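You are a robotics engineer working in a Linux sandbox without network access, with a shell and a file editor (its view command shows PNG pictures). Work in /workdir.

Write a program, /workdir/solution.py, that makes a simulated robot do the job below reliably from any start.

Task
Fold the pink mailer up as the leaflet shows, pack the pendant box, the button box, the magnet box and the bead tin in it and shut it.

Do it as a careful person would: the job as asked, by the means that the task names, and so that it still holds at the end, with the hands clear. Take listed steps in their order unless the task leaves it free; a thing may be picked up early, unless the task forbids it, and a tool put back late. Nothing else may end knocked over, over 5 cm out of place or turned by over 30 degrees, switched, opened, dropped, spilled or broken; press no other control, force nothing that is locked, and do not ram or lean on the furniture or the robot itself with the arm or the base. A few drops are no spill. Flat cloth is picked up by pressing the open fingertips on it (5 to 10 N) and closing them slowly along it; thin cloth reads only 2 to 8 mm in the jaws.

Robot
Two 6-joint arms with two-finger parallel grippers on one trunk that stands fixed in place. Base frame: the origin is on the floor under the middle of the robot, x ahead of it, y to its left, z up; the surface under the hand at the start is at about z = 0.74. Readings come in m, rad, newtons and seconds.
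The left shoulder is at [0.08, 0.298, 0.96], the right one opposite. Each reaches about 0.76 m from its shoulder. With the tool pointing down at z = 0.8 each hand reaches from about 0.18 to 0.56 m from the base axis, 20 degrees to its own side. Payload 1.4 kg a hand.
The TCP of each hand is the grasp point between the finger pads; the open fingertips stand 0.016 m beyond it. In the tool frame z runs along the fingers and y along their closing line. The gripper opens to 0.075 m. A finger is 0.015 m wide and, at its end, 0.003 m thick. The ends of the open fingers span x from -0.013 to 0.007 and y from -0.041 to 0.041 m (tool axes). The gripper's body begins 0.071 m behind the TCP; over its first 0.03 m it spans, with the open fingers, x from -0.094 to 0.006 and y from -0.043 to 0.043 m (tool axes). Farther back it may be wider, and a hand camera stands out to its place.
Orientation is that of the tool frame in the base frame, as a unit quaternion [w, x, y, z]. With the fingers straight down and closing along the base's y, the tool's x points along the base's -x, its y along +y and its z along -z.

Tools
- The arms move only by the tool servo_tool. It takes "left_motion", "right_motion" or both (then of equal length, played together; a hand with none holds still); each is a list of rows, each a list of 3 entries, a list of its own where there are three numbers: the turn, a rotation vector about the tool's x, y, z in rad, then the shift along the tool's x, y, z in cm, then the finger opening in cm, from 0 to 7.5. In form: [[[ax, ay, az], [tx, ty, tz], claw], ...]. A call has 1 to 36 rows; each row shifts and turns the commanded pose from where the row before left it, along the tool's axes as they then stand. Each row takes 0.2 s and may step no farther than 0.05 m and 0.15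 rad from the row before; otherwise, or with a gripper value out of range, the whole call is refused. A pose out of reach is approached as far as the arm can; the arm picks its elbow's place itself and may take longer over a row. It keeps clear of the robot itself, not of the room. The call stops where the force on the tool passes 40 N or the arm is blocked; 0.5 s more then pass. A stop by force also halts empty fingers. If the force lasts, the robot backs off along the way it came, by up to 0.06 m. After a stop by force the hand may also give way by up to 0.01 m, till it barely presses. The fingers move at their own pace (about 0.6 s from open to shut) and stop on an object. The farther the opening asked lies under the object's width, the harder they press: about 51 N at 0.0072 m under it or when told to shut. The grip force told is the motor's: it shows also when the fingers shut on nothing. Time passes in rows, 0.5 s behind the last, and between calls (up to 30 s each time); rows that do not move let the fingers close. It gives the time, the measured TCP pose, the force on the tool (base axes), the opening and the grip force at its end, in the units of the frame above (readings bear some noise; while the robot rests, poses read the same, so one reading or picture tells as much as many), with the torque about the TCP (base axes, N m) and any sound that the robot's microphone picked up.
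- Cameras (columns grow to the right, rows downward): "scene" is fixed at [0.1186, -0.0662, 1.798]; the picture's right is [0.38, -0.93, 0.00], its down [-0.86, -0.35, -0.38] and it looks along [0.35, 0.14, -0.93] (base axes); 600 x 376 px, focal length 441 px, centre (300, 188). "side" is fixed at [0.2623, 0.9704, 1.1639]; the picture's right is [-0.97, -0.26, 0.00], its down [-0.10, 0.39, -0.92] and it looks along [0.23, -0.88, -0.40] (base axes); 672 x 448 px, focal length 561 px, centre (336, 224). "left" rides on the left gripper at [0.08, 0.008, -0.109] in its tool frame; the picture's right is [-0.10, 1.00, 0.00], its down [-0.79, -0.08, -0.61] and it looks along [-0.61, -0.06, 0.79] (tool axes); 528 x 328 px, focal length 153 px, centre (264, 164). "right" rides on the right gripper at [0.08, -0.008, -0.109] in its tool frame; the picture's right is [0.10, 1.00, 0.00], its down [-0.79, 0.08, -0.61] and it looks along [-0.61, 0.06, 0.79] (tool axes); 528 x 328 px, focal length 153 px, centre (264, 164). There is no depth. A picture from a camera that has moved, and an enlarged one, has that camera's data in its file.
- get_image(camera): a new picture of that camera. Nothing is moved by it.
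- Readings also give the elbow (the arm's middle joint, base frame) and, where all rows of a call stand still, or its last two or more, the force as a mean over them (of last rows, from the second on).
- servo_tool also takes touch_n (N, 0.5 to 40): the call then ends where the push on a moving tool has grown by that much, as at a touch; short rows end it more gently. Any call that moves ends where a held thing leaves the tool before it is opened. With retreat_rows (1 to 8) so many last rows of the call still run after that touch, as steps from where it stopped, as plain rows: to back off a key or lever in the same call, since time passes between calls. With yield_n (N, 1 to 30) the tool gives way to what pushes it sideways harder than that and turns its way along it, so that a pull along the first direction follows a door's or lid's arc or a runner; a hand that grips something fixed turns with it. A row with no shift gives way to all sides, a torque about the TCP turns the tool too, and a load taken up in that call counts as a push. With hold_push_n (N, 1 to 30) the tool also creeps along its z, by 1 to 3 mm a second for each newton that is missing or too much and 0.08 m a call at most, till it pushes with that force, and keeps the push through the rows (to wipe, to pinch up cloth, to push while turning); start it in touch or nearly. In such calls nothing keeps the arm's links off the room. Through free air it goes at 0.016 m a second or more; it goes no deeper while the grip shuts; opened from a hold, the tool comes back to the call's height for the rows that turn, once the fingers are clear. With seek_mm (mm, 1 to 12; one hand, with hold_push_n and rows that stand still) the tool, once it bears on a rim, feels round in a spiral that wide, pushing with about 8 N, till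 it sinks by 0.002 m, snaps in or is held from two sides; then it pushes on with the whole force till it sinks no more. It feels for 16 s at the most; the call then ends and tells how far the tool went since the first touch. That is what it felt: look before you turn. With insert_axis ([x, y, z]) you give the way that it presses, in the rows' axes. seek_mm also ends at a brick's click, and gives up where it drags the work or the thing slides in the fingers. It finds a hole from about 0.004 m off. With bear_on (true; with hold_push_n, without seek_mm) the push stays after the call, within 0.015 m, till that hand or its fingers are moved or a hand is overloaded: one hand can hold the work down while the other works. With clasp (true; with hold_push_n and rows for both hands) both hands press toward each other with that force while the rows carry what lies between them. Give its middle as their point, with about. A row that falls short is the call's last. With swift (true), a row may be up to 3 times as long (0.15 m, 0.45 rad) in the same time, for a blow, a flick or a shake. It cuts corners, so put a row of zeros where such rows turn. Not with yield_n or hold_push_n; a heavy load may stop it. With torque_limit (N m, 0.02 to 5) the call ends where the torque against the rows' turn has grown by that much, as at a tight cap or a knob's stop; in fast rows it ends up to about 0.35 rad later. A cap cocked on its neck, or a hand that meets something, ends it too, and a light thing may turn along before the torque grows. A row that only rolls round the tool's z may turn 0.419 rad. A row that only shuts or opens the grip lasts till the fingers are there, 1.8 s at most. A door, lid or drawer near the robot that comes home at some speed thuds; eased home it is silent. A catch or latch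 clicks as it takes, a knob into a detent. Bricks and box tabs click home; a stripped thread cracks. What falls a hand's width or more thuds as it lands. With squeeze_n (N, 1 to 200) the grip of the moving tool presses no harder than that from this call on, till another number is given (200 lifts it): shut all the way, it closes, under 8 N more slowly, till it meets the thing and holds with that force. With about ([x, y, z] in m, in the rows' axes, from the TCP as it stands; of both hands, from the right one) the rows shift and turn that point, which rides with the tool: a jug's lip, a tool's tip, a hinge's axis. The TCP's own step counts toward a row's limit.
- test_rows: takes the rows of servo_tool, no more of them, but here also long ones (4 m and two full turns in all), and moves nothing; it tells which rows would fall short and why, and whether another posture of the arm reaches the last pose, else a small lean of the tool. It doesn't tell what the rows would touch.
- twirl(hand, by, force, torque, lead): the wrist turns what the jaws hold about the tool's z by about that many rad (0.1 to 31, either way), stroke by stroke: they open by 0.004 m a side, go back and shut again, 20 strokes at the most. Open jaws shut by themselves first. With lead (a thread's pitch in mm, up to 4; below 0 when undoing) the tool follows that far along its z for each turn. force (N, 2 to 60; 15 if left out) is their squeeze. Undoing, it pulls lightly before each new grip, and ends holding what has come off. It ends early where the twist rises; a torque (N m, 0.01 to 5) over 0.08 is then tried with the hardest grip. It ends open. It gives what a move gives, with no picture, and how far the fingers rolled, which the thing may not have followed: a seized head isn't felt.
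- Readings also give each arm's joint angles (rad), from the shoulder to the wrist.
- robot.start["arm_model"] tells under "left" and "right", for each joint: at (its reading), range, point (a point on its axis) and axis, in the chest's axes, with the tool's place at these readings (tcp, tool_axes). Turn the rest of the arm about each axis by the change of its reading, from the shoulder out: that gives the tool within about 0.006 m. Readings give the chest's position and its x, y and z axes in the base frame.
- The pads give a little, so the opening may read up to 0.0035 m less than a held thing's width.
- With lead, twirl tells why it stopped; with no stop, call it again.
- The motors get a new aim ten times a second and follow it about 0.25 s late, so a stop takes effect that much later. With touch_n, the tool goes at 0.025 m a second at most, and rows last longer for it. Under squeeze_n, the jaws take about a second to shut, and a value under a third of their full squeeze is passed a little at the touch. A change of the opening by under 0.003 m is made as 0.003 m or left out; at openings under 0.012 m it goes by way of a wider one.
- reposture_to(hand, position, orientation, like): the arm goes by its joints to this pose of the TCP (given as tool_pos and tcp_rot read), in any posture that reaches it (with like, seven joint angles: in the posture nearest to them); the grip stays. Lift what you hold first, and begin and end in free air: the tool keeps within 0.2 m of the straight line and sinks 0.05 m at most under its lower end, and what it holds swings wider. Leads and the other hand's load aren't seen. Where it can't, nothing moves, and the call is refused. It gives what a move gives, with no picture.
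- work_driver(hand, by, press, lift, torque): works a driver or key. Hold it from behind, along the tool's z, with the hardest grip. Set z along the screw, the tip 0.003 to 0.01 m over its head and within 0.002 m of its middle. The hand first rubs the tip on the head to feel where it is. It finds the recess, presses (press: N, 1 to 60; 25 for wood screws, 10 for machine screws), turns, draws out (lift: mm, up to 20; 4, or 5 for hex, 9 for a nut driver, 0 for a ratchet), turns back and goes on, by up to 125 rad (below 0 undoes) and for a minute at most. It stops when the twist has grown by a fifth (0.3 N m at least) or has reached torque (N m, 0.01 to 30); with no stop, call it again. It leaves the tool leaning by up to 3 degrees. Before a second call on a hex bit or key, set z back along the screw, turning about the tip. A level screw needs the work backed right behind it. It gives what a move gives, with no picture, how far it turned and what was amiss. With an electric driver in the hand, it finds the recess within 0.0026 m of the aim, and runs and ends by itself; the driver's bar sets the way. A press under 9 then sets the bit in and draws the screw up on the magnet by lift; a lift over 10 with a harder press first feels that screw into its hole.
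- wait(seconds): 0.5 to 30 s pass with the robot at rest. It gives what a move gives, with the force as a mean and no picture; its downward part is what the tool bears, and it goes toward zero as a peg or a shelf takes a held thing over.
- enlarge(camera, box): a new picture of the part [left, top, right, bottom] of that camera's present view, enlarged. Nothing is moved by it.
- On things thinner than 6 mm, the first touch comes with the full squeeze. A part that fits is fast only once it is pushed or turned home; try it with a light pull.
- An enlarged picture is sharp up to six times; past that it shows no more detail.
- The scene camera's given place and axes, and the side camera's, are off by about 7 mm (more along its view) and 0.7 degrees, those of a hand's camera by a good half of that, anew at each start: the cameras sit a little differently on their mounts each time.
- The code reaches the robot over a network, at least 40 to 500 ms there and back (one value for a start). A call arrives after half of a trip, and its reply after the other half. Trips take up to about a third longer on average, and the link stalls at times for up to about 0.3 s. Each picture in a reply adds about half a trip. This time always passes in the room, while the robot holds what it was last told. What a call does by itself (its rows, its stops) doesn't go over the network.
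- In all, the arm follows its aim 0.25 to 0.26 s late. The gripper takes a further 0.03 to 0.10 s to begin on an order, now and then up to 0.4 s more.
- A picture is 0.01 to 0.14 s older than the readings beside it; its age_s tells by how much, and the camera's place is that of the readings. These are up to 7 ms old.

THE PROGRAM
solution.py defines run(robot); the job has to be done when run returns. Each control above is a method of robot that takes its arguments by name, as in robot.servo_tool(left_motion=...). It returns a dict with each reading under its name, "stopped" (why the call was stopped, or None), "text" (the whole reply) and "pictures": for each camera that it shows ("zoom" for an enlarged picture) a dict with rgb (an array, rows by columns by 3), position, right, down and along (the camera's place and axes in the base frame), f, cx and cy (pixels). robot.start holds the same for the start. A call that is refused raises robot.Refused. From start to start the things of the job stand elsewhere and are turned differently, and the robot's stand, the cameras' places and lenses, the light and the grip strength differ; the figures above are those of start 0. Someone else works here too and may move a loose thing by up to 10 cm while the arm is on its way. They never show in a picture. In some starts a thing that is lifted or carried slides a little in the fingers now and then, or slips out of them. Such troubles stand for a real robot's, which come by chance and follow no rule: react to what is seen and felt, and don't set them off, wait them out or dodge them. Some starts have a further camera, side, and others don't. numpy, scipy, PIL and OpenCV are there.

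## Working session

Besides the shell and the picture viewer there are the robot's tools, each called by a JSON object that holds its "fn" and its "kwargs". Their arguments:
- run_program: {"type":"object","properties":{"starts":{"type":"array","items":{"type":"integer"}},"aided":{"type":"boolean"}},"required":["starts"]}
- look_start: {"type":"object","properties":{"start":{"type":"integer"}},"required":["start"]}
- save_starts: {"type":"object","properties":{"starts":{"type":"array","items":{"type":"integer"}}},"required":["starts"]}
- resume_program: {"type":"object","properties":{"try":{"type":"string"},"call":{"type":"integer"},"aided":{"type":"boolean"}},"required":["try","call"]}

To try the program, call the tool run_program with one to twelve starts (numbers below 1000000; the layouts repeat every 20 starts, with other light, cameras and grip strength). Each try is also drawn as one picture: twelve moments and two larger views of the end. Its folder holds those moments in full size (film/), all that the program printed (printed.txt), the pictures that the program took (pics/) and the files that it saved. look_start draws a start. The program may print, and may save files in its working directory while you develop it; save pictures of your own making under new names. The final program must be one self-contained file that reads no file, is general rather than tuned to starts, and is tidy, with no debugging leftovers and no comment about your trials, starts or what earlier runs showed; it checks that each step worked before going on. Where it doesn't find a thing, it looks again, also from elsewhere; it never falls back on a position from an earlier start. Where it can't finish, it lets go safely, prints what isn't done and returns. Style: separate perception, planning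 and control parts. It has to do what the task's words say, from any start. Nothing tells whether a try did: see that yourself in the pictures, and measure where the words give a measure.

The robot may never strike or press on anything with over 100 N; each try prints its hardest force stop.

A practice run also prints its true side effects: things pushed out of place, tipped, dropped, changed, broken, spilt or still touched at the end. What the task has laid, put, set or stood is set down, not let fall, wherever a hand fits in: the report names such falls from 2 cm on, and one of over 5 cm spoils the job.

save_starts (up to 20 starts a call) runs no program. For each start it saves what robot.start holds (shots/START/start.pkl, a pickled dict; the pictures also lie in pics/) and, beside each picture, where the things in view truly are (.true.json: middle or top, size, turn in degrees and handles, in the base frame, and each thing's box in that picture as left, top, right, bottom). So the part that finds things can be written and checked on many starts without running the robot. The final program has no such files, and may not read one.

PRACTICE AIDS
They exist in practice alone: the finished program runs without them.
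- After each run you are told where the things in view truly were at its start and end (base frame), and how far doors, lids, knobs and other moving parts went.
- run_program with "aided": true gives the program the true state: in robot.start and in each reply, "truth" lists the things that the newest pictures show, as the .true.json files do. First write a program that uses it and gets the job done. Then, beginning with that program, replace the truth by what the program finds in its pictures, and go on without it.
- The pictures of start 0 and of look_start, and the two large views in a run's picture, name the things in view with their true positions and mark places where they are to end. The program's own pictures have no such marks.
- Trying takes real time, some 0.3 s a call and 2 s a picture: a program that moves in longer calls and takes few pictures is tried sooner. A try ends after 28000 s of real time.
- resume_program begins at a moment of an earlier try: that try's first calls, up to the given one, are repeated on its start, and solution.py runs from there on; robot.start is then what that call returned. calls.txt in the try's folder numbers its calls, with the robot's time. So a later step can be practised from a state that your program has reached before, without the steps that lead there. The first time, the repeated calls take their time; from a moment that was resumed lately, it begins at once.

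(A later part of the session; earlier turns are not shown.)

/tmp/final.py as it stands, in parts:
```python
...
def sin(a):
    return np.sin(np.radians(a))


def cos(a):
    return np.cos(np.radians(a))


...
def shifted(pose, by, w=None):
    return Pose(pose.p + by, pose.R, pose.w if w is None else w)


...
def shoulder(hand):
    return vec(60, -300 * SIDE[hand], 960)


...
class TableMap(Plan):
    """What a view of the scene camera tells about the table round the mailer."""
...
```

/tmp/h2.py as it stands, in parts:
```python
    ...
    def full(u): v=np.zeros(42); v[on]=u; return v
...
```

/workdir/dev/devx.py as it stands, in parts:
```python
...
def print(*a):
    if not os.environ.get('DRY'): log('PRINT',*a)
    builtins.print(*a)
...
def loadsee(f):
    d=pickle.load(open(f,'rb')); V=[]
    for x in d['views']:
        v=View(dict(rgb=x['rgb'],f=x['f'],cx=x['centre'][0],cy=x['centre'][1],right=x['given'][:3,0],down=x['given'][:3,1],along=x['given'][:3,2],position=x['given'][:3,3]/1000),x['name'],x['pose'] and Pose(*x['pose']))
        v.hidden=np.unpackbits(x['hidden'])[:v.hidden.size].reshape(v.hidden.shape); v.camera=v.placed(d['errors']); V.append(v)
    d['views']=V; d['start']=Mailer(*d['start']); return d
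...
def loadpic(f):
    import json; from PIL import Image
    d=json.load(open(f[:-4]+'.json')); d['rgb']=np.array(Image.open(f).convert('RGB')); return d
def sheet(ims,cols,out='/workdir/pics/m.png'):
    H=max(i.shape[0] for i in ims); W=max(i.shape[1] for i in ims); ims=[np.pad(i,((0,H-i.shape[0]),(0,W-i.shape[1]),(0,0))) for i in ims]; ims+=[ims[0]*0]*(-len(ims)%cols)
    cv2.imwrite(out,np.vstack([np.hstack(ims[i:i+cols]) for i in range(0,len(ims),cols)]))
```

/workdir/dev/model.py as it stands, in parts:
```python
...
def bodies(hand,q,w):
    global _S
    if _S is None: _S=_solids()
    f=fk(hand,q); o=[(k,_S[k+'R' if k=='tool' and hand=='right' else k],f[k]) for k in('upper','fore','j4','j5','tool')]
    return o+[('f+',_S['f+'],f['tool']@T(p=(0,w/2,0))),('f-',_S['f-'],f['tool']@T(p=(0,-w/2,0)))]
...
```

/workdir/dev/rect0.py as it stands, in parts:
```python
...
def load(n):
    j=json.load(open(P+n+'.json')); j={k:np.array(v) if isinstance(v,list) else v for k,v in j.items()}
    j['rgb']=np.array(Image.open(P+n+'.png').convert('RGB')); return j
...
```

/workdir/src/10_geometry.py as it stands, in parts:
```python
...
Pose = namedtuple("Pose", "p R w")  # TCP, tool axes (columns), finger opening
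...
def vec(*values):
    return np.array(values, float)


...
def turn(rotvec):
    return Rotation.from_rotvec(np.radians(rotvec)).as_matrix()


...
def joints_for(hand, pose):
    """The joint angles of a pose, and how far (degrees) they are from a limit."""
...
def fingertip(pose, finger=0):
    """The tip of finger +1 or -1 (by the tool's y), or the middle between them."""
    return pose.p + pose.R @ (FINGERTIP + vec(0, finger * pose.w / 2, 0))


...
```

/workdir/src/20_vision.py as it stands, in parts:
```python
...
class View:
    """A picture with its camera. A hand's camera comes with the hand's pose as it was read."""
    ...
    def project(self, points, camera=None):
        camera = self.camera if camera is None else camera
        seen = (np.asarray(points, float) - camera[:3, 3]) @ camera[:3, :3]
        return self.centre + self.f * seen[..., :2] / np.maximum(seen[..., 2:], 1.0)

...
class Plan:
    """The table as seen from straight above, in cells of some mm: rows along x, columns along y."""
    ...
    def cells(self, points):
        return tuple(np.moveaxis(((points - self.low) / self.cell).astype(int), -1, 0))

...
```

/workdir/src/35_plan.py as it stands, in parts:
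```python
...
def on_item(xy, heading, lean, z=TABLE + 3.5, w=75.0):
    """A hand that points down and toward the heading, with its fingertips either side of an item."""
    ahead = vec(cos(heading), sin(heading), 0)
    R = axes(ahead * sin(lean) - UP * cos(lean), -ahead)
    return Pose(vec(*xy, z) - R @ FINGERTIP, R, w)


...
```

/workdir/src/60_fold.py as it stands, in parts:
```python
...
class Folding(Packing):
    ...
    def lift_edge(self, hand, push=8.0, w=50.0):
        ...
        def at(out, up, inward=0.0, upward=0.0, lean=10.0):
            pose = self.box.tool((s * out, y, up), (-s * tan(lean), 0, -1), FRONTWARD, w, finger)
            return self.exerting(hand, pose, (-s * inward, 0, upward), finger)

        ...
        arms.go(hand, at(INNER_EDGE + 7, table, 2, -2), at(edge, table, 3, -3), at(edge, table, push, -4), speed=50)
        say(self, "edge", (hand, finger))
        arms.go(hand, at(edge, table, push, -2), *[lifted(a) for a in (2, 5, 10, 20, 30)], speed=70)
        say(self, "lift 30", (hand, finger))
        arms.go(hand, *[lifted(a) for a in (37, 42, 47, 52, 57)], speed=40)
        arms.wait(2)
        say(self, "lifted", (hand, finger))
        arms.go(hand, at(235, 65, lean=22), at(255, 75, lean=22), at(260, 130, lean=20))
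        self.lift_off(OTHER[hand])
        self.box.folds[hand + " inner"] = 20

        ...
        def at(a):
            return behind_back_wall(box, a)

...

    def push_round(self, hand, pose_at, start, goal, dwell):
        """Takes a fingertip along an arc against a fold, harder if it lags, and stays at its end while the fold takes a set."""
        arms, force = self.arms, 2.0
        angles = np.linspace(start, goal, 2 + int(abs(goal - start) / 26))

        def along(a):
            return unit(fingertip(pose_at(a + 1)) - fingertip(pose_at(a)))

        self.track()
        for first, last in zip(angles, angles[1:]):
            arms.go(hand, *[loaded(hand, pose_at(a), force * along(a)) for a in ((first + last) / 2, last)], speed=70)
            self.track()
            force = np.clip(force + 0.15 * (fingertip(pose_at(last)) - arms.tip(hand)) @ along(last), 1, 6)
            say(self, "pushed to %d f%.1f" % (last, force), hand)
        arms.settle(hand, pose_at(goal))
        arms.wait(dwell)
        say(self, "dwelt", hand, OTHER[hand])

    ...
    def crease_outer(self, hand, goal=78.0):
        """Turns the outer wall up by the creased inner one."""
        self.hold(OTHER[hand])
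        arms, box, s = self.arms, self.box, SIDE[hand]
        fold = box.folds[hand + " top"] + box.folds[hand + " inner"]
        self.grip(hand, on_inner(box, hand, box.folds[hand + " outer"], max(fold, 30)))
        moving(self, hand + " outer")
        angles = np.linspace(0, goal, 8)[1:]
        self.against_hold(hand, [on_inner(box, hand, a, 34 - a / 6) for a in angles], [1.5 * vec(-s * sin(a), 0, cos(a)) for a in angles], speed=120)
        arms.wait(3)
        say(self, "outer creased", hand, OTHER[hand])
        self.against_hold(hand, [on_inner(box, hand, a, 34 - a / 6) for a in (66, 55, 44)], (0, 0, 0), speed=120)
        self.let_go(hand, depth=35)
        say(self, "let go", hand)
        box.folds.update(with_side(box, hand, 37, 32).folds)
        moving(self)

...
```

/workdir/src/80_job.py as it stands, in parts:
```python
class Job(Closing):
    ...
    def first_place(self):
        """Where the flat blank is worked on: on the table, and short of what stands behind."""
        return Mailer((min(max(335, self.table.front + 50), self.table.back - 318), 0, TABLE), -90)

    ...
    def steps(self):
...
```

```bash
cd /workdir && cat dev/dry.py | head -120; grep -n "def arm_solids" -A22 src/10_geometry.py; grep -n "def gripper_solids" -B3 -A16 src/10_geometry.py; grep -n "class Plan" -A30 src/20_vision.py
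```

```text
"""dry.py x y yaw [from] : runs solution.py on an ideal robot and reports reach / clearance problems"""
import os,sys; os.environ['DRY']='1'
sys.path[:0]=['/workdir','/workdir/dev']
import numpy as np, cv2, builtins
import card as C, model as M, solution as S
from scipy.spatial.transform import Rotation as Rot
KEY={'front':'FW','back':'BW','lid':'L','tuck':'TF'}
for h in S.HANDS:
    k=h[0].upper(); KEY.update({h+' front ear':k+'FE',h+' back ear':k+'BE',h+' wing':k+'LW',h+' outer':k+'OW',h+' top':k+'WT',h+' inner':k+'IW'})
def F_of(job):
    box=job.box; t=job.__dict__.get('tipped',0); f=dict(box.folds)
    T0=box.frame()@S.nudge(S.vec(0,0,0,0,t,0),S.vec(241,0,0)); T0[:3,3]/=1000
    return C.frames({KEY[n]:v for n,v in f.items() if n in KEY},T0)
def below(names): return [KEY[n] for n in KEY if any(m==n or m in (S.PANELS[n].parent,S.PANELS[S.PANELS[n].parent].parent,'back'*(n=='tuck' or 'wing' in n)) for m in names)]
def report(P,job):
    out={}; B={}; F=F_of(job); skip=below(job.__dict__.get('moving',()))
    for h,p in P.items():
        q,m=S.joints_for(h,p); B[h]=M.bodies(h,np.radians(q),p.w/1000)
        out[h[0]+' ik']=(m-6,'%.0f J%d'%(m,np.argmin(np.minimum(q-S.JOINT_LOW,S.JOINT_HIGH-q))+1))
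        lo=C.lowest([b for b in B[h] if b[0] not in('f+','f-')]); out[h[0]+' low']=((lo[0]-.74)*1000-25,'%.0f %s'%((lo[0]-.74)*1000,lo[1]))
        pts=np.vstack([M.ap(T,s.P) for k,s,T in B[h] if k not in('upper',)]); d=np.maximum(pts[:,0]-.13,np.maximum(.80-pts[:,2],pts[:,2]-.87)).min()*1000
        out[h[0]+' stand']=(d-50,'%.0f'%d)
        for n,v in C.clear(B[h],F).items():
            if n in skip or (v[1] in('f+','f-') and np.abs(F[n][2,2])>.99): continue
            out['%s %s'%(h[0],n)]=(v[0]*1000-5,'%.0f %s'%(v[0]*1000,v[1]))
    d=M.dist(B['left'],B['right']); out['gap']=(d[0]*1000-15,'%.0f %s %s'%(d[0]*1000,d[1],d[2]))
    return out
class Fake:
    class Refused(Exception): pass
    def __init__(s,x,y,yaw):
        s.P={'left':S.Pose(S.vec(290,269,951),S.TOOL_DOWN,75.),'right':S.Pose(S.vec(303,-385,950),S.TOOL_DOWN,75.)}; s.t=0; s.job=None; s.shots=[]; s.on=True
        s.start=s.reply(); s.start['truth']=[dict(name='pink mailer',centre=[x,y,.741],yaw=yaw,tilt=0)]; s.start['pictures']={}
    def reply(s,stopped=None):
        r=dict(time=s.t,text='heard: click',stopped=stopped)
        for h,p in s.P.items():
            x,y,z,w=Rot.from_matrix(p.R).as_quat(); low=min(S.fingertip(p,f)[2] for f in(1,-1))
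            r.update({h+'_tool_pos':(p.p+S.UP*max(0,740-low))/1000,h+'_tcp_rot':[w,x,y,z],h+'_grip_width':p.w/1000,h+'_contact_force':[0,0,0]})
        return r
    def wait(s,seconds): s.t+=seconds; return s.reply()
    def real(s): return {h:p._replace(p=p.p+S.UP*max(0,740-min(S.fingertip(p,f)[2] for f in(1,-1)))) for h,p in s.P.items()}
    def servo_tool(s,left_motion=None,right_motion=None,touch_n=None,**k):
        mo={h:m for h,m in(('left',left_motion),('right',right_motion)) if m}; n=len(next(iter(mo.values()))); worst={}; stopped=None; s.t+=.8
        for i in range(n):
            s.t+=.2
            for h,m in mo.items():
                p=s.P[h]; p=S.Pose(p.p+p.R@np.array(m[i][1])*10,p.R@S.turn(np.degrees(m[i][0])),m[i][2]*10)
                low=min(S.fingertip(p,f)[2] for f in(1,-1))
                if touch_n and low<741.5: p=p._replace(p=p.p+S.UP*(741.5-low)); stopped='row %d'%(i+1)
                s.P[h]=p
            if s.on and (i%2==1 or i==n-1 or stopped):
                for key,v in report(s.real(),s.job).items():
                    if v[0]<0 and v[0]<worst.get(key,(0,))[0]: worst[key]=(v[0],v[1]+'@%d/%d'%(i+1,n))
            if stopped: break
        seen=s.__dict__.setdefault('seen',{}); worst={k:v for k,v in worst.items() if v[0]<seen.get(k,3)-3}; seen.update({k:v[0] for k,v in worst.items()})
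        if worst:
            f=sys._getframe()
            while f and (f.f_code.co_name in('servo_tool','f','call','play','move','go','shift','touch_down','settle')): f=f.f_back
            builtins.print('  !%s:%d'%(f.f_code.co_name,f.f_lineno),'; '.join('%s %s'%(k,v[1]) for k,v in worst.items()))
        return s.reply(stopped)
    def snap(s,job):
        if s.on: s.shots.append(({h:(p.p/1000,p.R,p.w/1000) for h,p in s.real().items()},F_of(job)))
if __name__=='__main__':
    x,y,yaw=map(float,sys.argv[1:4]); r=Fake(x,y,yaw); only=sys.argv[4].split(',') if len(sys.argv)>4 else None
    S.say=lambda *a:None; S.snap=lambda job,*a,**k:r.snap(job)
    def ck(job,tag):
        job.moving=()
        r.on=only is None or tag in only; r.seen={}
        if r.on: builtins.print('==',tag,'t%.0f'%r.t)
    S.checkpoint=ck
    class E:
        def __init__(s,a): pass
        def find_flat(s,box=None): return box
        def follow(s,box,*a,**k): return box
    S.Eyes=E; init=S.Job.__init__
    def new(self,*a): init(self,*a); r.job=self; self.box=S.Mailer((x,y,740),yaw)
    S.Job.__init__=new
    S.log=lambda *a:None; S.run(r); builtins.print('time',round(r.t))
    if len(sys.argv)>5:
        im=[C.views(P,F,sys.argv[5],W=330,H=270) for P,F in r.shots]; k=max(1,4//len(sys.argv[5]))
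        im+=[im[0]*0]*(-len(im)%k); cv2.imwrite('/workdir/pics/m.png',np.vstack([np.hstack(im[i:i+k]) for i in range(0,len(im),k)]))
332:class Plan:
333-    """The table as seen from straight above, in cells of some mm: rows along x, columns along y."""
334-
335-    def __init__(self, cell, low=(-50, -700), high=(950, 750)):
336-        self.cell, self.low = cell, vec(*low)
337-        self.places = np.stack(np.meshgrid(*[np.arange(a, b, cell) for a, b in zip(low, high)], indexing="ij"), -1) + cell / 2
338-
339-    def cells(self, points):
340-        return tuple(np.moveaxis(((points - self.low) / self.cell).astype(int), -1, 0))
341-
342-    def draw(self, view, image, z=TABLE):
343-        """A picture's values in each cell, and whether the view shows the cell."""
344-        pixels = view.project(np.concatenate([self.places, np.full_like(self.places[..., :1], z)], -1))
345-        layers = [view.sample(layer, pixels) for layer in np.moveaxis(np.atleast_3d(image), -1, 0)]
346-        return np.squeeze(np.stack(layers, -1)), view.sample(view.hidden, pixels, 0, 1) == 0
347-
348-
349-def search_mailer(view, box, reach, swing):
350-    """Where, within reach and swing of where it was, the mailer's shape best matches the pink in a view of the whole table."""
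351-    plan, best, half = Plan(5.0), (-np.inf, None), 90
352-    pink, shown = plan.draw(view, view.pink)
353-    votes = (np.clip((pink - np.median(pink[shown]) - 0.05) / 0.025, -1, 1) * shown).astype(np.float32)
354-    near = np.linalg.norm(plan.places - box.origin[:2], axis=-1) < reach
355-    for yaw in box.yaw + np.arange(-swing, swing, 3):
356-        shape = np.zeros((2 * half + 1, 2 * half + 1), np.float32)
357-        for corners in Mailer(box.origin, yaw, box.folds).corners():
358-            cells = (view.on_plane(view.project(corners), TABLE) - box.origin)[:, :2] / plan.cell + half
359-            cv2.fillPoly(shape, [np.round(cells[:, ::-1] * 8).astype(np.int32)], 1, shift=3)
360-        match = cv2.matchTemplate(np.pad(votes, half), 1.5 * shape - 0.5 * cv2.dilate(shape, np.ones((9, 9))), cv2.TM_CCORR) * near
361-        if match.max() > best[0]:
362-            best = match.max(), Mailer((*plan.places[np.unravel_index(match.argmax(), match.shape)], TABLE), wrap(yaw), box.folds)
```

```bash
cd /workdir && grep -n "solids" -A14 src/10_geometry.py src/20_vision.py | grep -n "def " ; grep -n "def gripper_solids" -A26 src/*.py | cut -c1-220
cat > dev/occ.py <<'E'
"""where hands or card come lower than an item's top, after the blank is in place"""
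import os,sys; os.environ['DRY']='1'
sys.path[:0]=['/workdir','/workdir/dev']
import numpy as np, cv2, pickle, solution as S, model as M
from scipy.spatial.transform import Rotation as Rot
from scipy.spatial import ConvexHull
REC=[]
class Fake:
    class Refused(Exception): pass
    def __init__(s):
        s.P={'left':S.Pose(S.vec(290,269,951),S.TOOL_DOWN,75.),'right':S.Pose(S.vec(303,-385,950),S.TOOL_DOWN,75.)}; s.start=s.reply()
    def reply(s):
        r=dict(time=0,text='heard: click',stopped=None)
        for h,p in s.P.items():
            x,y,z,w=Rot.from_matrix(p.R).as_quat(); low=min(S.fingertip(p,f)[2] for f in(1,-1))
            r.update({h+'_tool_pos':(p.p+S.UP*max(0,740-low))/1000,h+'_tcp_rot':[w,x,y,z],h+'_grip_width':max(p.w,3)/1000,h+'_contact_force':[0,0,8]})
        return r
    def wait(s,seconds): return s.reply()
    def servo_tool(s,left_motion=None,right_motion=None,**k):
        f=sys._getframe()
        while f and (f.f_code.co_name in('servo_tool','f','call','play','move','go','shift','settle','against_hold','grip','let_go','pin','lift_off','push_round')): f=f.f_back
        for h,m in(('left',left_motion),('right',right_motion)):
            for row in m or ():
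                p=s.P[h]; p=s.P[h]=S.Pose(p.p+p.R@np.array(row[1])*10,p.R@S.turn(np.degrees(row[0])),row[2]*10); REC.append((f.f_code.co_name,h,p))
        return s.reply()
class E:
    def __init__(s,a): pass
    def find_flat(s,box=None): return box
    def follow(s,box,*a,**k): return box
S.Eyes=E; S.say=S.log=S.snap=lambda *a,**k:None
plan=S.Plan(4.0); low=np.full(plan.places.shape[:2],200.); who=np.zeros(low.shape,object)
for x0 in (300,335):
    job=S.Job(Fake()); job.table=type('T',(),dict(front=150,back=x0+318)); job.box=job.first_place(); job.pack=lambda:None
    for n,f in job.steps()[3:]:
        try: f()
        except S.Failure as e: print(n,e)
for name,h,p in REC:
    q,m=S.joints_for(h,p); lift=max(0,740-min(S.fingertip(p,f)[2] for f in(1,-1)))
    for k,s,T in M.bodies(h,np.radians(q),max(p.w,0)/1000):
        P=M.ap(T,s.P)*1000+(0,0,lift)
        if P[:,2].min()>790: continue
        i,j=np.triu_indices(len(P),1) if len(P)<40 else (np.random.randint(len(P),size=800),np.random.randint(len(P),size=800))
        Q=np.concatenate([P[i]*t+P[j]*(1-t) for t in np.linspace(0,1,12)]); Q=Q[Q[:,2]<790]
        c=plan.cells(Q[:,:2]); z=Q[:,2]-740; old=low[c]; np.minimum.at(low,c,z); mk=low[c]<old; who[c[0][mk],c[1][mk]]=name
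pickle.dump((low,who),open('/tmp/occ.pkl','wb'))
for h,s in(('left',1),('right',-1)):
    print(h)
    for x in range(180,720,30):
        r=plan.cells(np.array([x,0.]))[0]; o='x %d:'%x
        for lim in(22,32):
            m=(low[r-3:r+4]<lim)&(s*plan.places[r-3:r+4,:,1]>0)
            if m.any(): y=np.abs(plan.places[r-3:r+4,:,1])*m; o+='  <%d: %d %s'%(lim,y.max(),who[r-3:r+4].ravel()[y.argmax()])
        print(o)
E
python3 dev/occ.py
```

```text
1:src/20_vision.py:46:    def silhouette(self, solids, margin):
14:src/20_vision.py:59:def gripper_solids(hand, w):
16:src/20_vision.py-61-    def block(*spans):
28:src/20_vision.py:73:def arm_solids(hand, pose):
30:src/20_vision.py-75-    def rod(a, b, radius):
45:src/20_vision.py-90-    def __init__(self, name):
src/20_vision.py:59:def gripper_solids(hand, w):
src/20_vision.py-60-    """Convex pieces of a gripper, in tool axes."""
src/20_vision.py-61-    def block(*spans):
src/20_vision.py-62-        return np.array(np.meshgrid(*spans), float).reshape(3, -1).T
src/20_vision.py-63-
src/20_vision.py-64-    blade = ([(7, 0, 16), (-3, 0, 16), (7, 3, 16), (-3, 3, 16), (7, 0, -9), (-23, 0, -9), (7, 7, -9), (-23, 5, -9)],
src/20_vision.py-65-             [(7, 0, -9), (-23, 0, -9), (7, 7, -9), (-23, 5, -9), (7, 0, -46), (-62, 0, -46), (7, 22, -46), (-62, 14, -46)],
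src/20_vision.py-66-             [(7, 0, -46), (-62, 0, -46), (7, 22, -46), (-62, 14, -46), (7, 0, -71), (7, 30, -71), (-92, 0, -58), (-92, 18, -71)])
src/20_vision.py-67-    solids = [np.array(piece, float) * (1, f, 1) + (0, f * w / 2, 0) for f in (1, -1) for piece in blade]
src/20_vision.py-68-    stalk = -8 * SIDE[hand]
src/20_vision.py-69-    return solids + [block((-90, 6), (-45, 45), (-88, -71)), block((-73, -15), (-29, 29), (-135, -88)),
src/20_vision.py-70-                     block((-20, 85), (stalk - 6, stalk + 6), (-134, -120)), block((70, 106), (stalk - 14, stalk + 14), (-135, -105))]
src/20_vision.py-71-
src/20_vision.py-72-
src/20_vision.py-73-def arm_solids(hand, pose):
src/20_vision.py-74-    """Convex pieces of a whole arm, in the world."""
src/20_vision.py-75-    def rod(a, b, radius):
src/20_vision.py-76-        ring = np.array([(cos(t), sin(t), 0) for t in range(0, 360, 45)]) @ axes(vec(*b) - a, vec(3, 5, 8)).T * radius * 1.08
src/20_vision.py-77-        return np.r_[ring + a, ring + b]
src/20_vision.py-78-
src/20_vision.py-79-    frames = links(hand, joints_for(hand, pose)[0])
src/20_vision.py-80-    rods = ((1, (0, 0, 0), (0, 0, 264), 34), (1, (0, -48, 264), (0, 48, 264), 34), (2, (0, 0, 0), (-60, 0, 55), 33),
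src/20_vision.py-81-            (2, (-60, 0, 45), (-60, 0, 245), 28), (3, (0, -35, 0), (0, 35, 0), 30), (3, (25, 0, -20), (25, 0, -55), 28),
src/20_vision.py-82-            (3, (38, 0, -74), (92, 0, -74), 29), (4, (0, 0, 28), (0, 0, -36), 30))
src/20_vision.py-83-    return ([apply(frames[link], rod(a, b, radius)) for link, a, b, radius in rods]
src/20_vision.py-84-            + [apply(rigid(pose.R, pose.p), piece) for piece in gripper_solids(hand, pose.w)])
src/20_vision.py-85-
left
x 180:
x 210:
x 240:
x 270:  <22: 350 turn_edge  <32: 354 turn_edge
x 300:  <22: 350 turn_edge  <32: 358 turn_edge
x 330:  <22: 334 turn_edge  <32: 358 turn_edge
x 360:  <22: 314 turn_edge  <32: 358 turn_edge
x 390:  <22: 262 lift_edge  <32: 334 turn_edge
x 420:  <22: 242 crease_outer  <32: 270 crease_outer
x 450:  <22: 226 crease_wall  <32: 258 crease_wall
x 480:  <22: 234 crease_wall  <32: 258 crease_wall
x 510:  <22: 138 start_back_ear  <32: 250 crease_wall
x 540:  <22: 134 start_back_ear  <32: 166 start_back_ear
x 570:  <32: 138 start_back_ear
x 600:
x 630:
x 660:
x 690:
right
x 180:
x 210:
x 240:  <32: 222 crease_by_ear
x 270:  <32: 222 crease_by_ear
x 300:  <32: 210 crease_by_ear
x 330:  <22: 162 crease_by_ear  <32: 182 crease_by_ear
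x 360:  <22: 162 crease_by_ear  <32: 178 crease_by_ear
x 390:  <22: 166 crease_by_ear  <32: 294 turn_edge
x 420:  <22: 350 turn_edge  <32: 354 turn_edge
x 450:  <22: 330 turn_edge  <32: 358 turn_edge
x 480:  <22: 278 turn_edge  <32: 354 turn_edge
x 510:  <22: 126 start_back_ear  <32: 174 crease_by_ear
x 540:  <22: 114 start_back_ear  <32: 170 crease_by_ear
x 570:
x 600:
x 630:
x 660:
x 690:
```

```bash
cd /workdir && grep -n "^ITEMS" -A2 src/*.py; cat > /tmp/ann.py <<'E'
import os,sys; os.environ['DRY']='1'
sys.path[:0]=['/workdir','/workdir/dev']
import numpy as np, solution as S
sh=S.shoulder('right')[:2]
print('r   | bearing 0: lean 26 at z 0,50,110 | heading +-45')
for r in range(180,620,20):
    o='%d |'%r
    for b in(0,-30):
        xy=sh+r*S.vec(S.cos(b),S.sin(b))
        for dh in(0,30,-30,45,-45):
            o+=' %3.0f'%min(S.joints_for('right',S.shifted(S.on_item(xy,b+dh,26),z*S.UP))[1] for z in(0,50,110))
        o+=' |'
    print(o)
E
python3 /tmp/ann.py
```

```text
src/10_geometry.py:276:ITEMS = {"pendant box": (64, 46), "button box": (58, 44), "magnet box": (50, 50), "bead tin": (48, 48)}
src/10_geometry.py-277-ITEM_HEIGHT, TIN_LABEL = 16.0, 41.0
src/10_geometry.py-278-
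r   | bearing 0: lean 26 at z 0,50,110 | heading +-45
180 |   2   5   5   8   8 |   2   5   5   8   8 |
200 |   7   9   9  13  13 |   7   9   9  13  13 |
220 |  11  14  14  17  17 |  11  14  14  17  17 |
240 |  16  18  18  21  21 |  16  18  18  21  21 |
260 |  20  23  23  26  26 |  20  23  23  26  26 |
280 |  25  27  27  31  31 |  25  27  27  31  31 |
300 |  30  32  32  35  35 |  30  32  32  35  35 |
320 |  34  37  37  40  40 |  34  37  37  40  40 |
340 |  39  42  42  45  45 |  39  42  42  45  45 |
360 |  45  47  47  51  51 |  45  47  47  51  51 |
380 |  50  53  53  54  54 |  50  53  53  54  54 |
400 |  55  58  58  52  52 |  55  58  58  52  52 |
420 |  61  56  56  50  50 |  61  56  56  50  50 |
440 |  60  54  54  48  48 |  60  54  54  48  48 |
460 |  57  52  52  46  46 |  57  52  52  46  46 |
480 |  51  46  46  40  40 |  51  46  46  40  40 |
500 |  41  36  36  30  30 |  41  36  36  30  30 |
520 |  32  27  27  21  21 |  32  27  27  21  21 |
540 |  22  17  17  12  12 |  22  17  17  12  12 |
560 |  13   8   8   2   2 |  13   8   8   2   2 |
580 |   3  -2  -2  -8  -8 |   3  -2  -2  -8  -8 |
600 |  -6 -11 -11 -17 -17 |  -6 -11 -11 -17 -17 |
```

```bash
cd /workdir && cat > /tmp/shown.py <<'E'
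import os,sys,glob,json; os.environ['DRY']='1'
sys.path[:0]=['/workdir','/workdir/dev']
import numpy as np, cv2, solution as S
seen={}
for f in sorted(glob.glob('runs/*/pics/000_scene.json')):
    st=int(f.split('start')[1].split('/')[0]); seen[st]=f
print(len(seen))
for st,f in sorted(seen.items()):
    v=S.View(S.loadpic(f[:-5]+'.png')); H,W=v.hidden.shape; o='%2d'%st
    for s in(1,-1):
        o+=' |'
        for x in(280,360,440,520,600):
            ys=np.arange(0,760,5); px=v.project(np.c_[np.full(len(ys),x),s*ys,np.full(len(ys),756)]); ok=(px>=0).all(1)&(px[:,0]<W)&(px[:,1]<H)
            o+=' %3d'%(ys[ok].max() if ok.any() else -1)
    print(o)
E
python3 /tmp/shown.py
```

```text
49
 0 | 755 755 755 755 755 | 500 675 660 650 640
 1 | 755 755 755 755 755 | 755 690 615 535 460
 2 | 430 470 515 560 600 | 755 755 755 755 755
 3 | 600 600 600 600 600 | 430 430 430 430 430
 4 | 750 755 755 755 755 | 735 755 755 755 755
 5 | 670 755 755 755 755 | 755 755 755 755 755
 6 | 755 755 755 755 755 | 755 755 755 755 755
 7 | 755 755 755 755 755 | 745 755 755 755 755
 8 | 755 755 745 685 630 | 405 465 525 585 640
 9 | 645 670 690 715 735 | 580 595 610 625 635
10 | 755 755 755 755 695 | 500 575 645 720 755
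11 | 755 755 755 755 680 | 395 495 590 575 535
13 | 755 755 755 755 755 | 755 755 755 755 755
14 | 755 755 755 755 755 | 405 545 685 755 755
15 | 755 755 755 755 755 | 755 755 755 755 755
16 | 755 755 755 755 755 | 750 735 725 715 705
17 | 755 755 755 755 695 | 755 755 755 755 755
18 | 755 755 755 755 755 | 320 360 400 440 480
19 | 755 755 755 755 755 | 755 755 755 755 755
22 | 685 685 680 680 675 | 755 755 755 730 705
23 | 755 750 680 615 550 | 360 425 495 560 625
28 | 755 755 755 755 755 | 755 750 730 710 690
29 | 735 755 755 755 755 | 680 680 675 675 675
32 | 755 755 755 755 755 | 655 730 755 755 755
36 | 700 755 755 755 755 | 535 710 755 740 720
39 | 755 755 755 755 755 | 635 690 745 755 755
41 | 755 755 755 755 755 | 755 755 755 755 755
44 | 755 755 755 755 755 | 640 665 690 710 735
45 | 755 755 755 755 755 | 440 475 515 555 595
46 | 755 755 755 755 755 | 755 755 755 755 755
47 | 605 635 665 695 730 | 620 630 640 650 665
48 | 755 755 740 695 650 | 570 615 660 705 750
49 | 755 755 755 755 755 | 445 590 730 715 690
50 | 755 755 755 755 755 | 680 755 755 755 755
51 | 755 755 755 755 735 | 380 485 570 540 505
56 | 430 450 475 500 520 | 495 470 445 425 400
57 | 755 755 755 755 755 | 680 620 565 505 450
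60 | 755 755 755 755 755 | 225 295 365 435 505
61 | 755 755 755 755 710 | 740 755 755 755 755
62 | 545 620 620 615 610 | 580 610 635 665 695
63 | 755 755 755 755 755 | 745 755 755 755 755
64 | 725 755 755 755 755 | 590 645 700 755 755
65 | 755 755 755 755 755 | 755 755 755 755 755
66 | 755 755 755 755 755 | 755 755 755 755 755
67 | 755 755 755 755 755 | 755 755 755 755 735
68 | 755 755 755 725 690 | 755 755 755 755 755
69 | 755 755 755 755 755 | 535 700 675 655 630
70 | 650 660 670 680 695 | 755 755 755 755 755
71 | 600 570 540 505 475 | 270 300 330 360 390
```

```bash
cd /workdir && ls shots/0 shots/0/pics; python3 - <<'E'
import json,glob
for st in range(20):
    T={}
    for f in glob.glob('shots/%d/**/*.true.json'%st,recursive=True):
        d=json.load(open(f)); d=d if isinstance(d,list) else d.get('things',d)
        for t in d: T[t['name']]=t
    print(st,'; '.join('%s (%.0f,%.0f)'%(n[:14],t['centre'][0]*1000,t['centre'][1]*1000) for n,t in T.items() if not n.startswith('pink mailer') and 'centre' in t and n not in('pendant box','button box','magnet box','bead tin')))
E
```

```text
shots/0:
pics
start.pkl

shots/0/pics:
000_left.json
000_left.png
000_left.true.json
000_right.json
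000_right.png
000_right.true.json
000_scene.json
000_scene.png
000_scene.true.json
000_side.json
000_side.png
000_side.true.json
0 
1 
2 
3 
4 
5 
6 
7 
8 
9 
10 
11 
12 
13 
14 
15 
16 
17 
18 
19 
```

```bash
cd /workdir && head -c 600 shots/0/pics/000_scene.true.json; echo; python3 - <<'E'
import json,glob
for st in range(20):
    T={}
    for f in glob.glob('shots/%d/**/*.true.json'%st,recursive=True):
        d=json.load(open(f)); d=d if isinstance(d,list) else d.get('things',d)
        for t in d: T[t['name']]=t
    print(st,'; '.join('%s %s'%(n[:14],[round(1000*v) for v in (t.get('centre') or t.get('middle') or t.get('top'))[:2]]) for n,t in T.items() if not n.startswith('pink mailer') and n not in('pendant box','button box','magnet box','bead tin')))
E
```

```text
{"time_s": 0.0, "things": [{"name": "pink mailer", "centre": [0.404, 0.18, 0.741], "size": [0.166, 0.103, 0.003], "yaw": -75.0, "tilt": 0, "foot_top_z": [0.74, 0.743], "box": [219, 190, 290, 236]}, {"name": "pendant box", "centre": [0.603, 0.42, 0.748], "size": [0.064, 0.046, 0.016], "yaw": 7.0, "tilt": 0, "foot_top_z": [0.74, 0.755], "box": [197, 104, 216, 122]}, {"name": "pink mailer inside", "top": [0.408, 0.181, 0.743], "size": [0.122, 0.076], "yaw": -75.0}, {"name": "button box", "centre": [0.437, 0.498, 0.748], "size": [0.058, 0.044, 0.016], "yaw": -37.0, "tilt": 0, "foot_top_z": [0.74, 
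0 
1 
2 
3 
4 
5 
6 
7 
8 
9 
10 
11 
12 
13 
14 
15 
16 
17 
18 
19 
```

```bash
cd /workdir; cat > /tmp/maps.py <<'E'
import os,sys,glob,pickle; os.environ['DRY']='1'
sys.path[:0]=['/workdir','/workdir/dev']
import numpy as np, cv2, solution as S
got={}
for f in sorted(glob.glob('runs/0[6-9]*/ck_*_place_t*.pkl')):
    st=int(f.split('start')[1].split('/')[0]); got[st%20]=(st,f)
ims=[]
for k,(st,f) in sorted(got.items()):
    d=pickle.load(open(f,'rb')); t=d['table']
    if not t: continue
    im=np.zeros(t['taken'].shape+(3,),np.uint8); im[t['shown']]=(150,190,210); im[t['taken']]=(60,60,200)
    p=S.Plan(4.0)
    for s in(1,-1): cv2.circle(im,tuple(int(v) for v in p.cells(S.vec(80,298*s))[::-1]),130,(255,0,0),1)
    im=np.ascontiguousarray(im[::-1,::-1]); cv2.putText(im,str(st),(5,20),0,.6,(255,255,255),2); ims.append(cv2.resize(im,None,fx=.85,fy=.85))
S.sheet(ims,4)
print(len(ims))
E
python3 /tmp/maps.py
```

```text
20
```

View /workdir/pics/m.png

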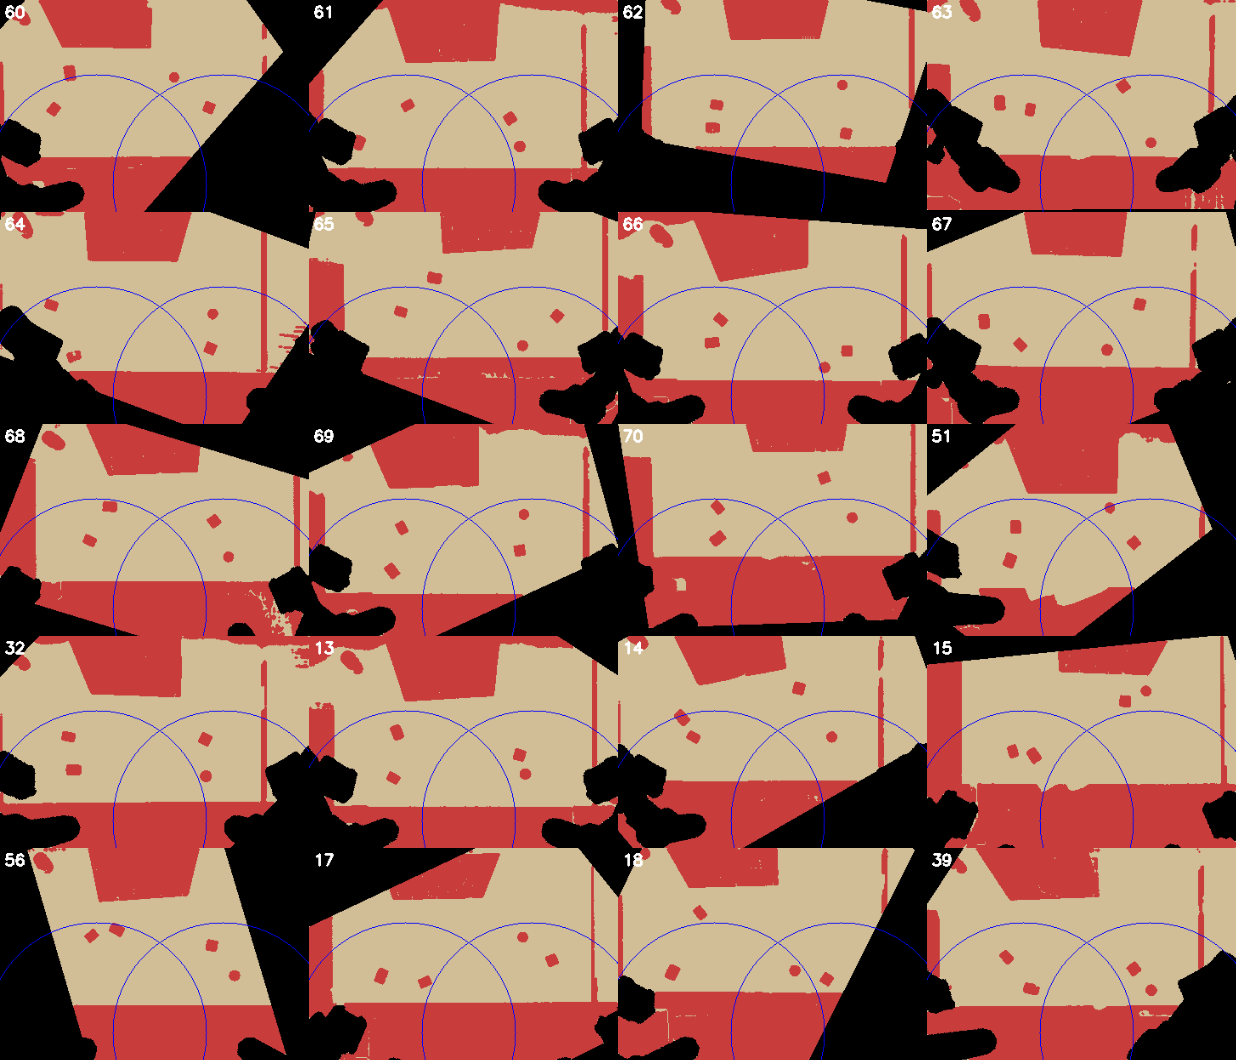

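```bash
cd /workdir && sed -n 1,58p src/20_vision.py; cat > /tmp/hm.py <<'E'
import os,sys,glob,pickle; os.environ['DRY']='1'
sys.path[:0]=['/workdir','/workdir/dev']
import numpy as np, cv2, solution as S
ims=[]
for st in range(62,72):
    d=S.loadsee('runs/085_start%d/see_005.pkl'%st); box=d['start']
    for v in d['views'][1:]:
        t=S.TableMap(v,box)
        im=np.zeros(t.taken.shape+(3,),np.uint8); im[t.shown]=(150,190,210); im[t.taken]=(60,60,200)
        for sp in t.spots: cv2.circle(im,tuple(int(v) for v in t.cells(sp)[::-1]),3,(0,255,0),-1)
        for n in S.ITEMS:
            if n in d['things']: cv2.circle(im,tuple(int(v) for v in t.cells(np.array(d['things'][n]['centre'][:2])*1000)[::-1]),12,(255,0,0),1)
        im=np.ascontiguousarray(im[::-1,::-1]); cv2.putText(im,'%d %s %d'%(st,v.name,len(t.spots)),(5,20),0,.6,(255,255,255),2); ims.append(cv2.resize(im,None,fx=.85,fy=.85))
S.sheet(ims,4)
E
python3 /tmp/hm.py
```

```text
# ----------------------------------------------------------------------------
# Perception
# ----------------------------------------------------------------------------

class View:
    """A picture with its camera. A hand's camera comes with the hand's pose as it was read."""

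    def __init__(self, picture, name="scene", pose=None):
        self.name, self.pose = name, pose
        self.rgb = np.asarray(picture["rgb"], np.float32)
        self.f, self.centre = picture["f"], vec(picture["cx"], picture["cy"])
        self.given = rigid(np.c_[picture["right"], picture["down"], picture["along"]], 1000 * vec(*picture["position"]))
        self.camera = self.given
        self.joints = joints_for(name, pose)[0] if pose else None
        self.hidden = np.zeros(self.rgb.shape[:2], np.uint8)
        smooth = cv2.GaussianBlur(self.rgb, (0, 0), 0.8)
        red, green, blue = np.moveaxis(smooth, -1, 0)
        self.pink = (red + blue - 2 * green) / (red + green + blue + 60)
        self.colour = np.log(smooth + 20)

    def placed(self, errors, play=np.zeros(6)):
        """The camera's true pose, from the known errors and what this picture alone is off by."""
        if self.pose is None:
            return nudge(errors[self.name] + play, self.given[:3, 3]) @ self.given
        mounted = self.given @ nudge(errors[self.name + " mount"], 0 * UP)
        return nudge(play, self.pose.p) @ misreading(self.name, self.joints, errors[self.name]) @ mounted

    def project(self, points, camera=None):
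        camera = self.camera if camera is None else camera
        seen = (np.asarray(points, float) - camera[:3, 3]) @ camera[:3, :3]
        return self.centre + self.f * seen[..., :2] / np.maximum(seen[..., 2:], 1.0)

    def rays(self, pixels):
        flat = (np.asarray(pixels, float) - self.centre) / self.f
        return np.concatenate([flat, np.ones_like(flat[..., :1])], -1) @ self.camera[:3, :3].T

    def on_plane(self, pixels, z):
        rays = self.rays(pixels)
        return self.camera[:3, 3] + rays * ((z - self.camera[2, 3]) / rays[..., 2:])

    def sample(self, image, pixels, order=1, outside=0.0):
        """Pixel (i, j) covers the columns i to i + 1 and the rows j to j + 1."""
        return ndimage.map_coordinates(image, [pixels[..., 1] - 0.5, pixels[..., 0] - 0.5], order=order, cval=outside)

    def silhouette(self, solids, margin):
        """Marks what these convex solids cover, widened by a margin in mm."""
        mask = np.zeros_like(self.hidden)
        for corners in solids:
            depth = (corners - self.camera[:3, 3]) @ self.camera[:3, 2]
            if (depth > 15).sum() > 2:
                hull = cv2.convexHull(np.clip(self.project(corners[depth > 15]), -5000, 5000).astype(np.int32))
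                cv2.fillConvexPoly(mask, hull, 1)
                if margin:
                    cv2.polylines(mask, [hull], True, 1, int(np.clip(2 * margin * self.f / depth[depth > 15].mean(), 1, 60)))
        return mask
```

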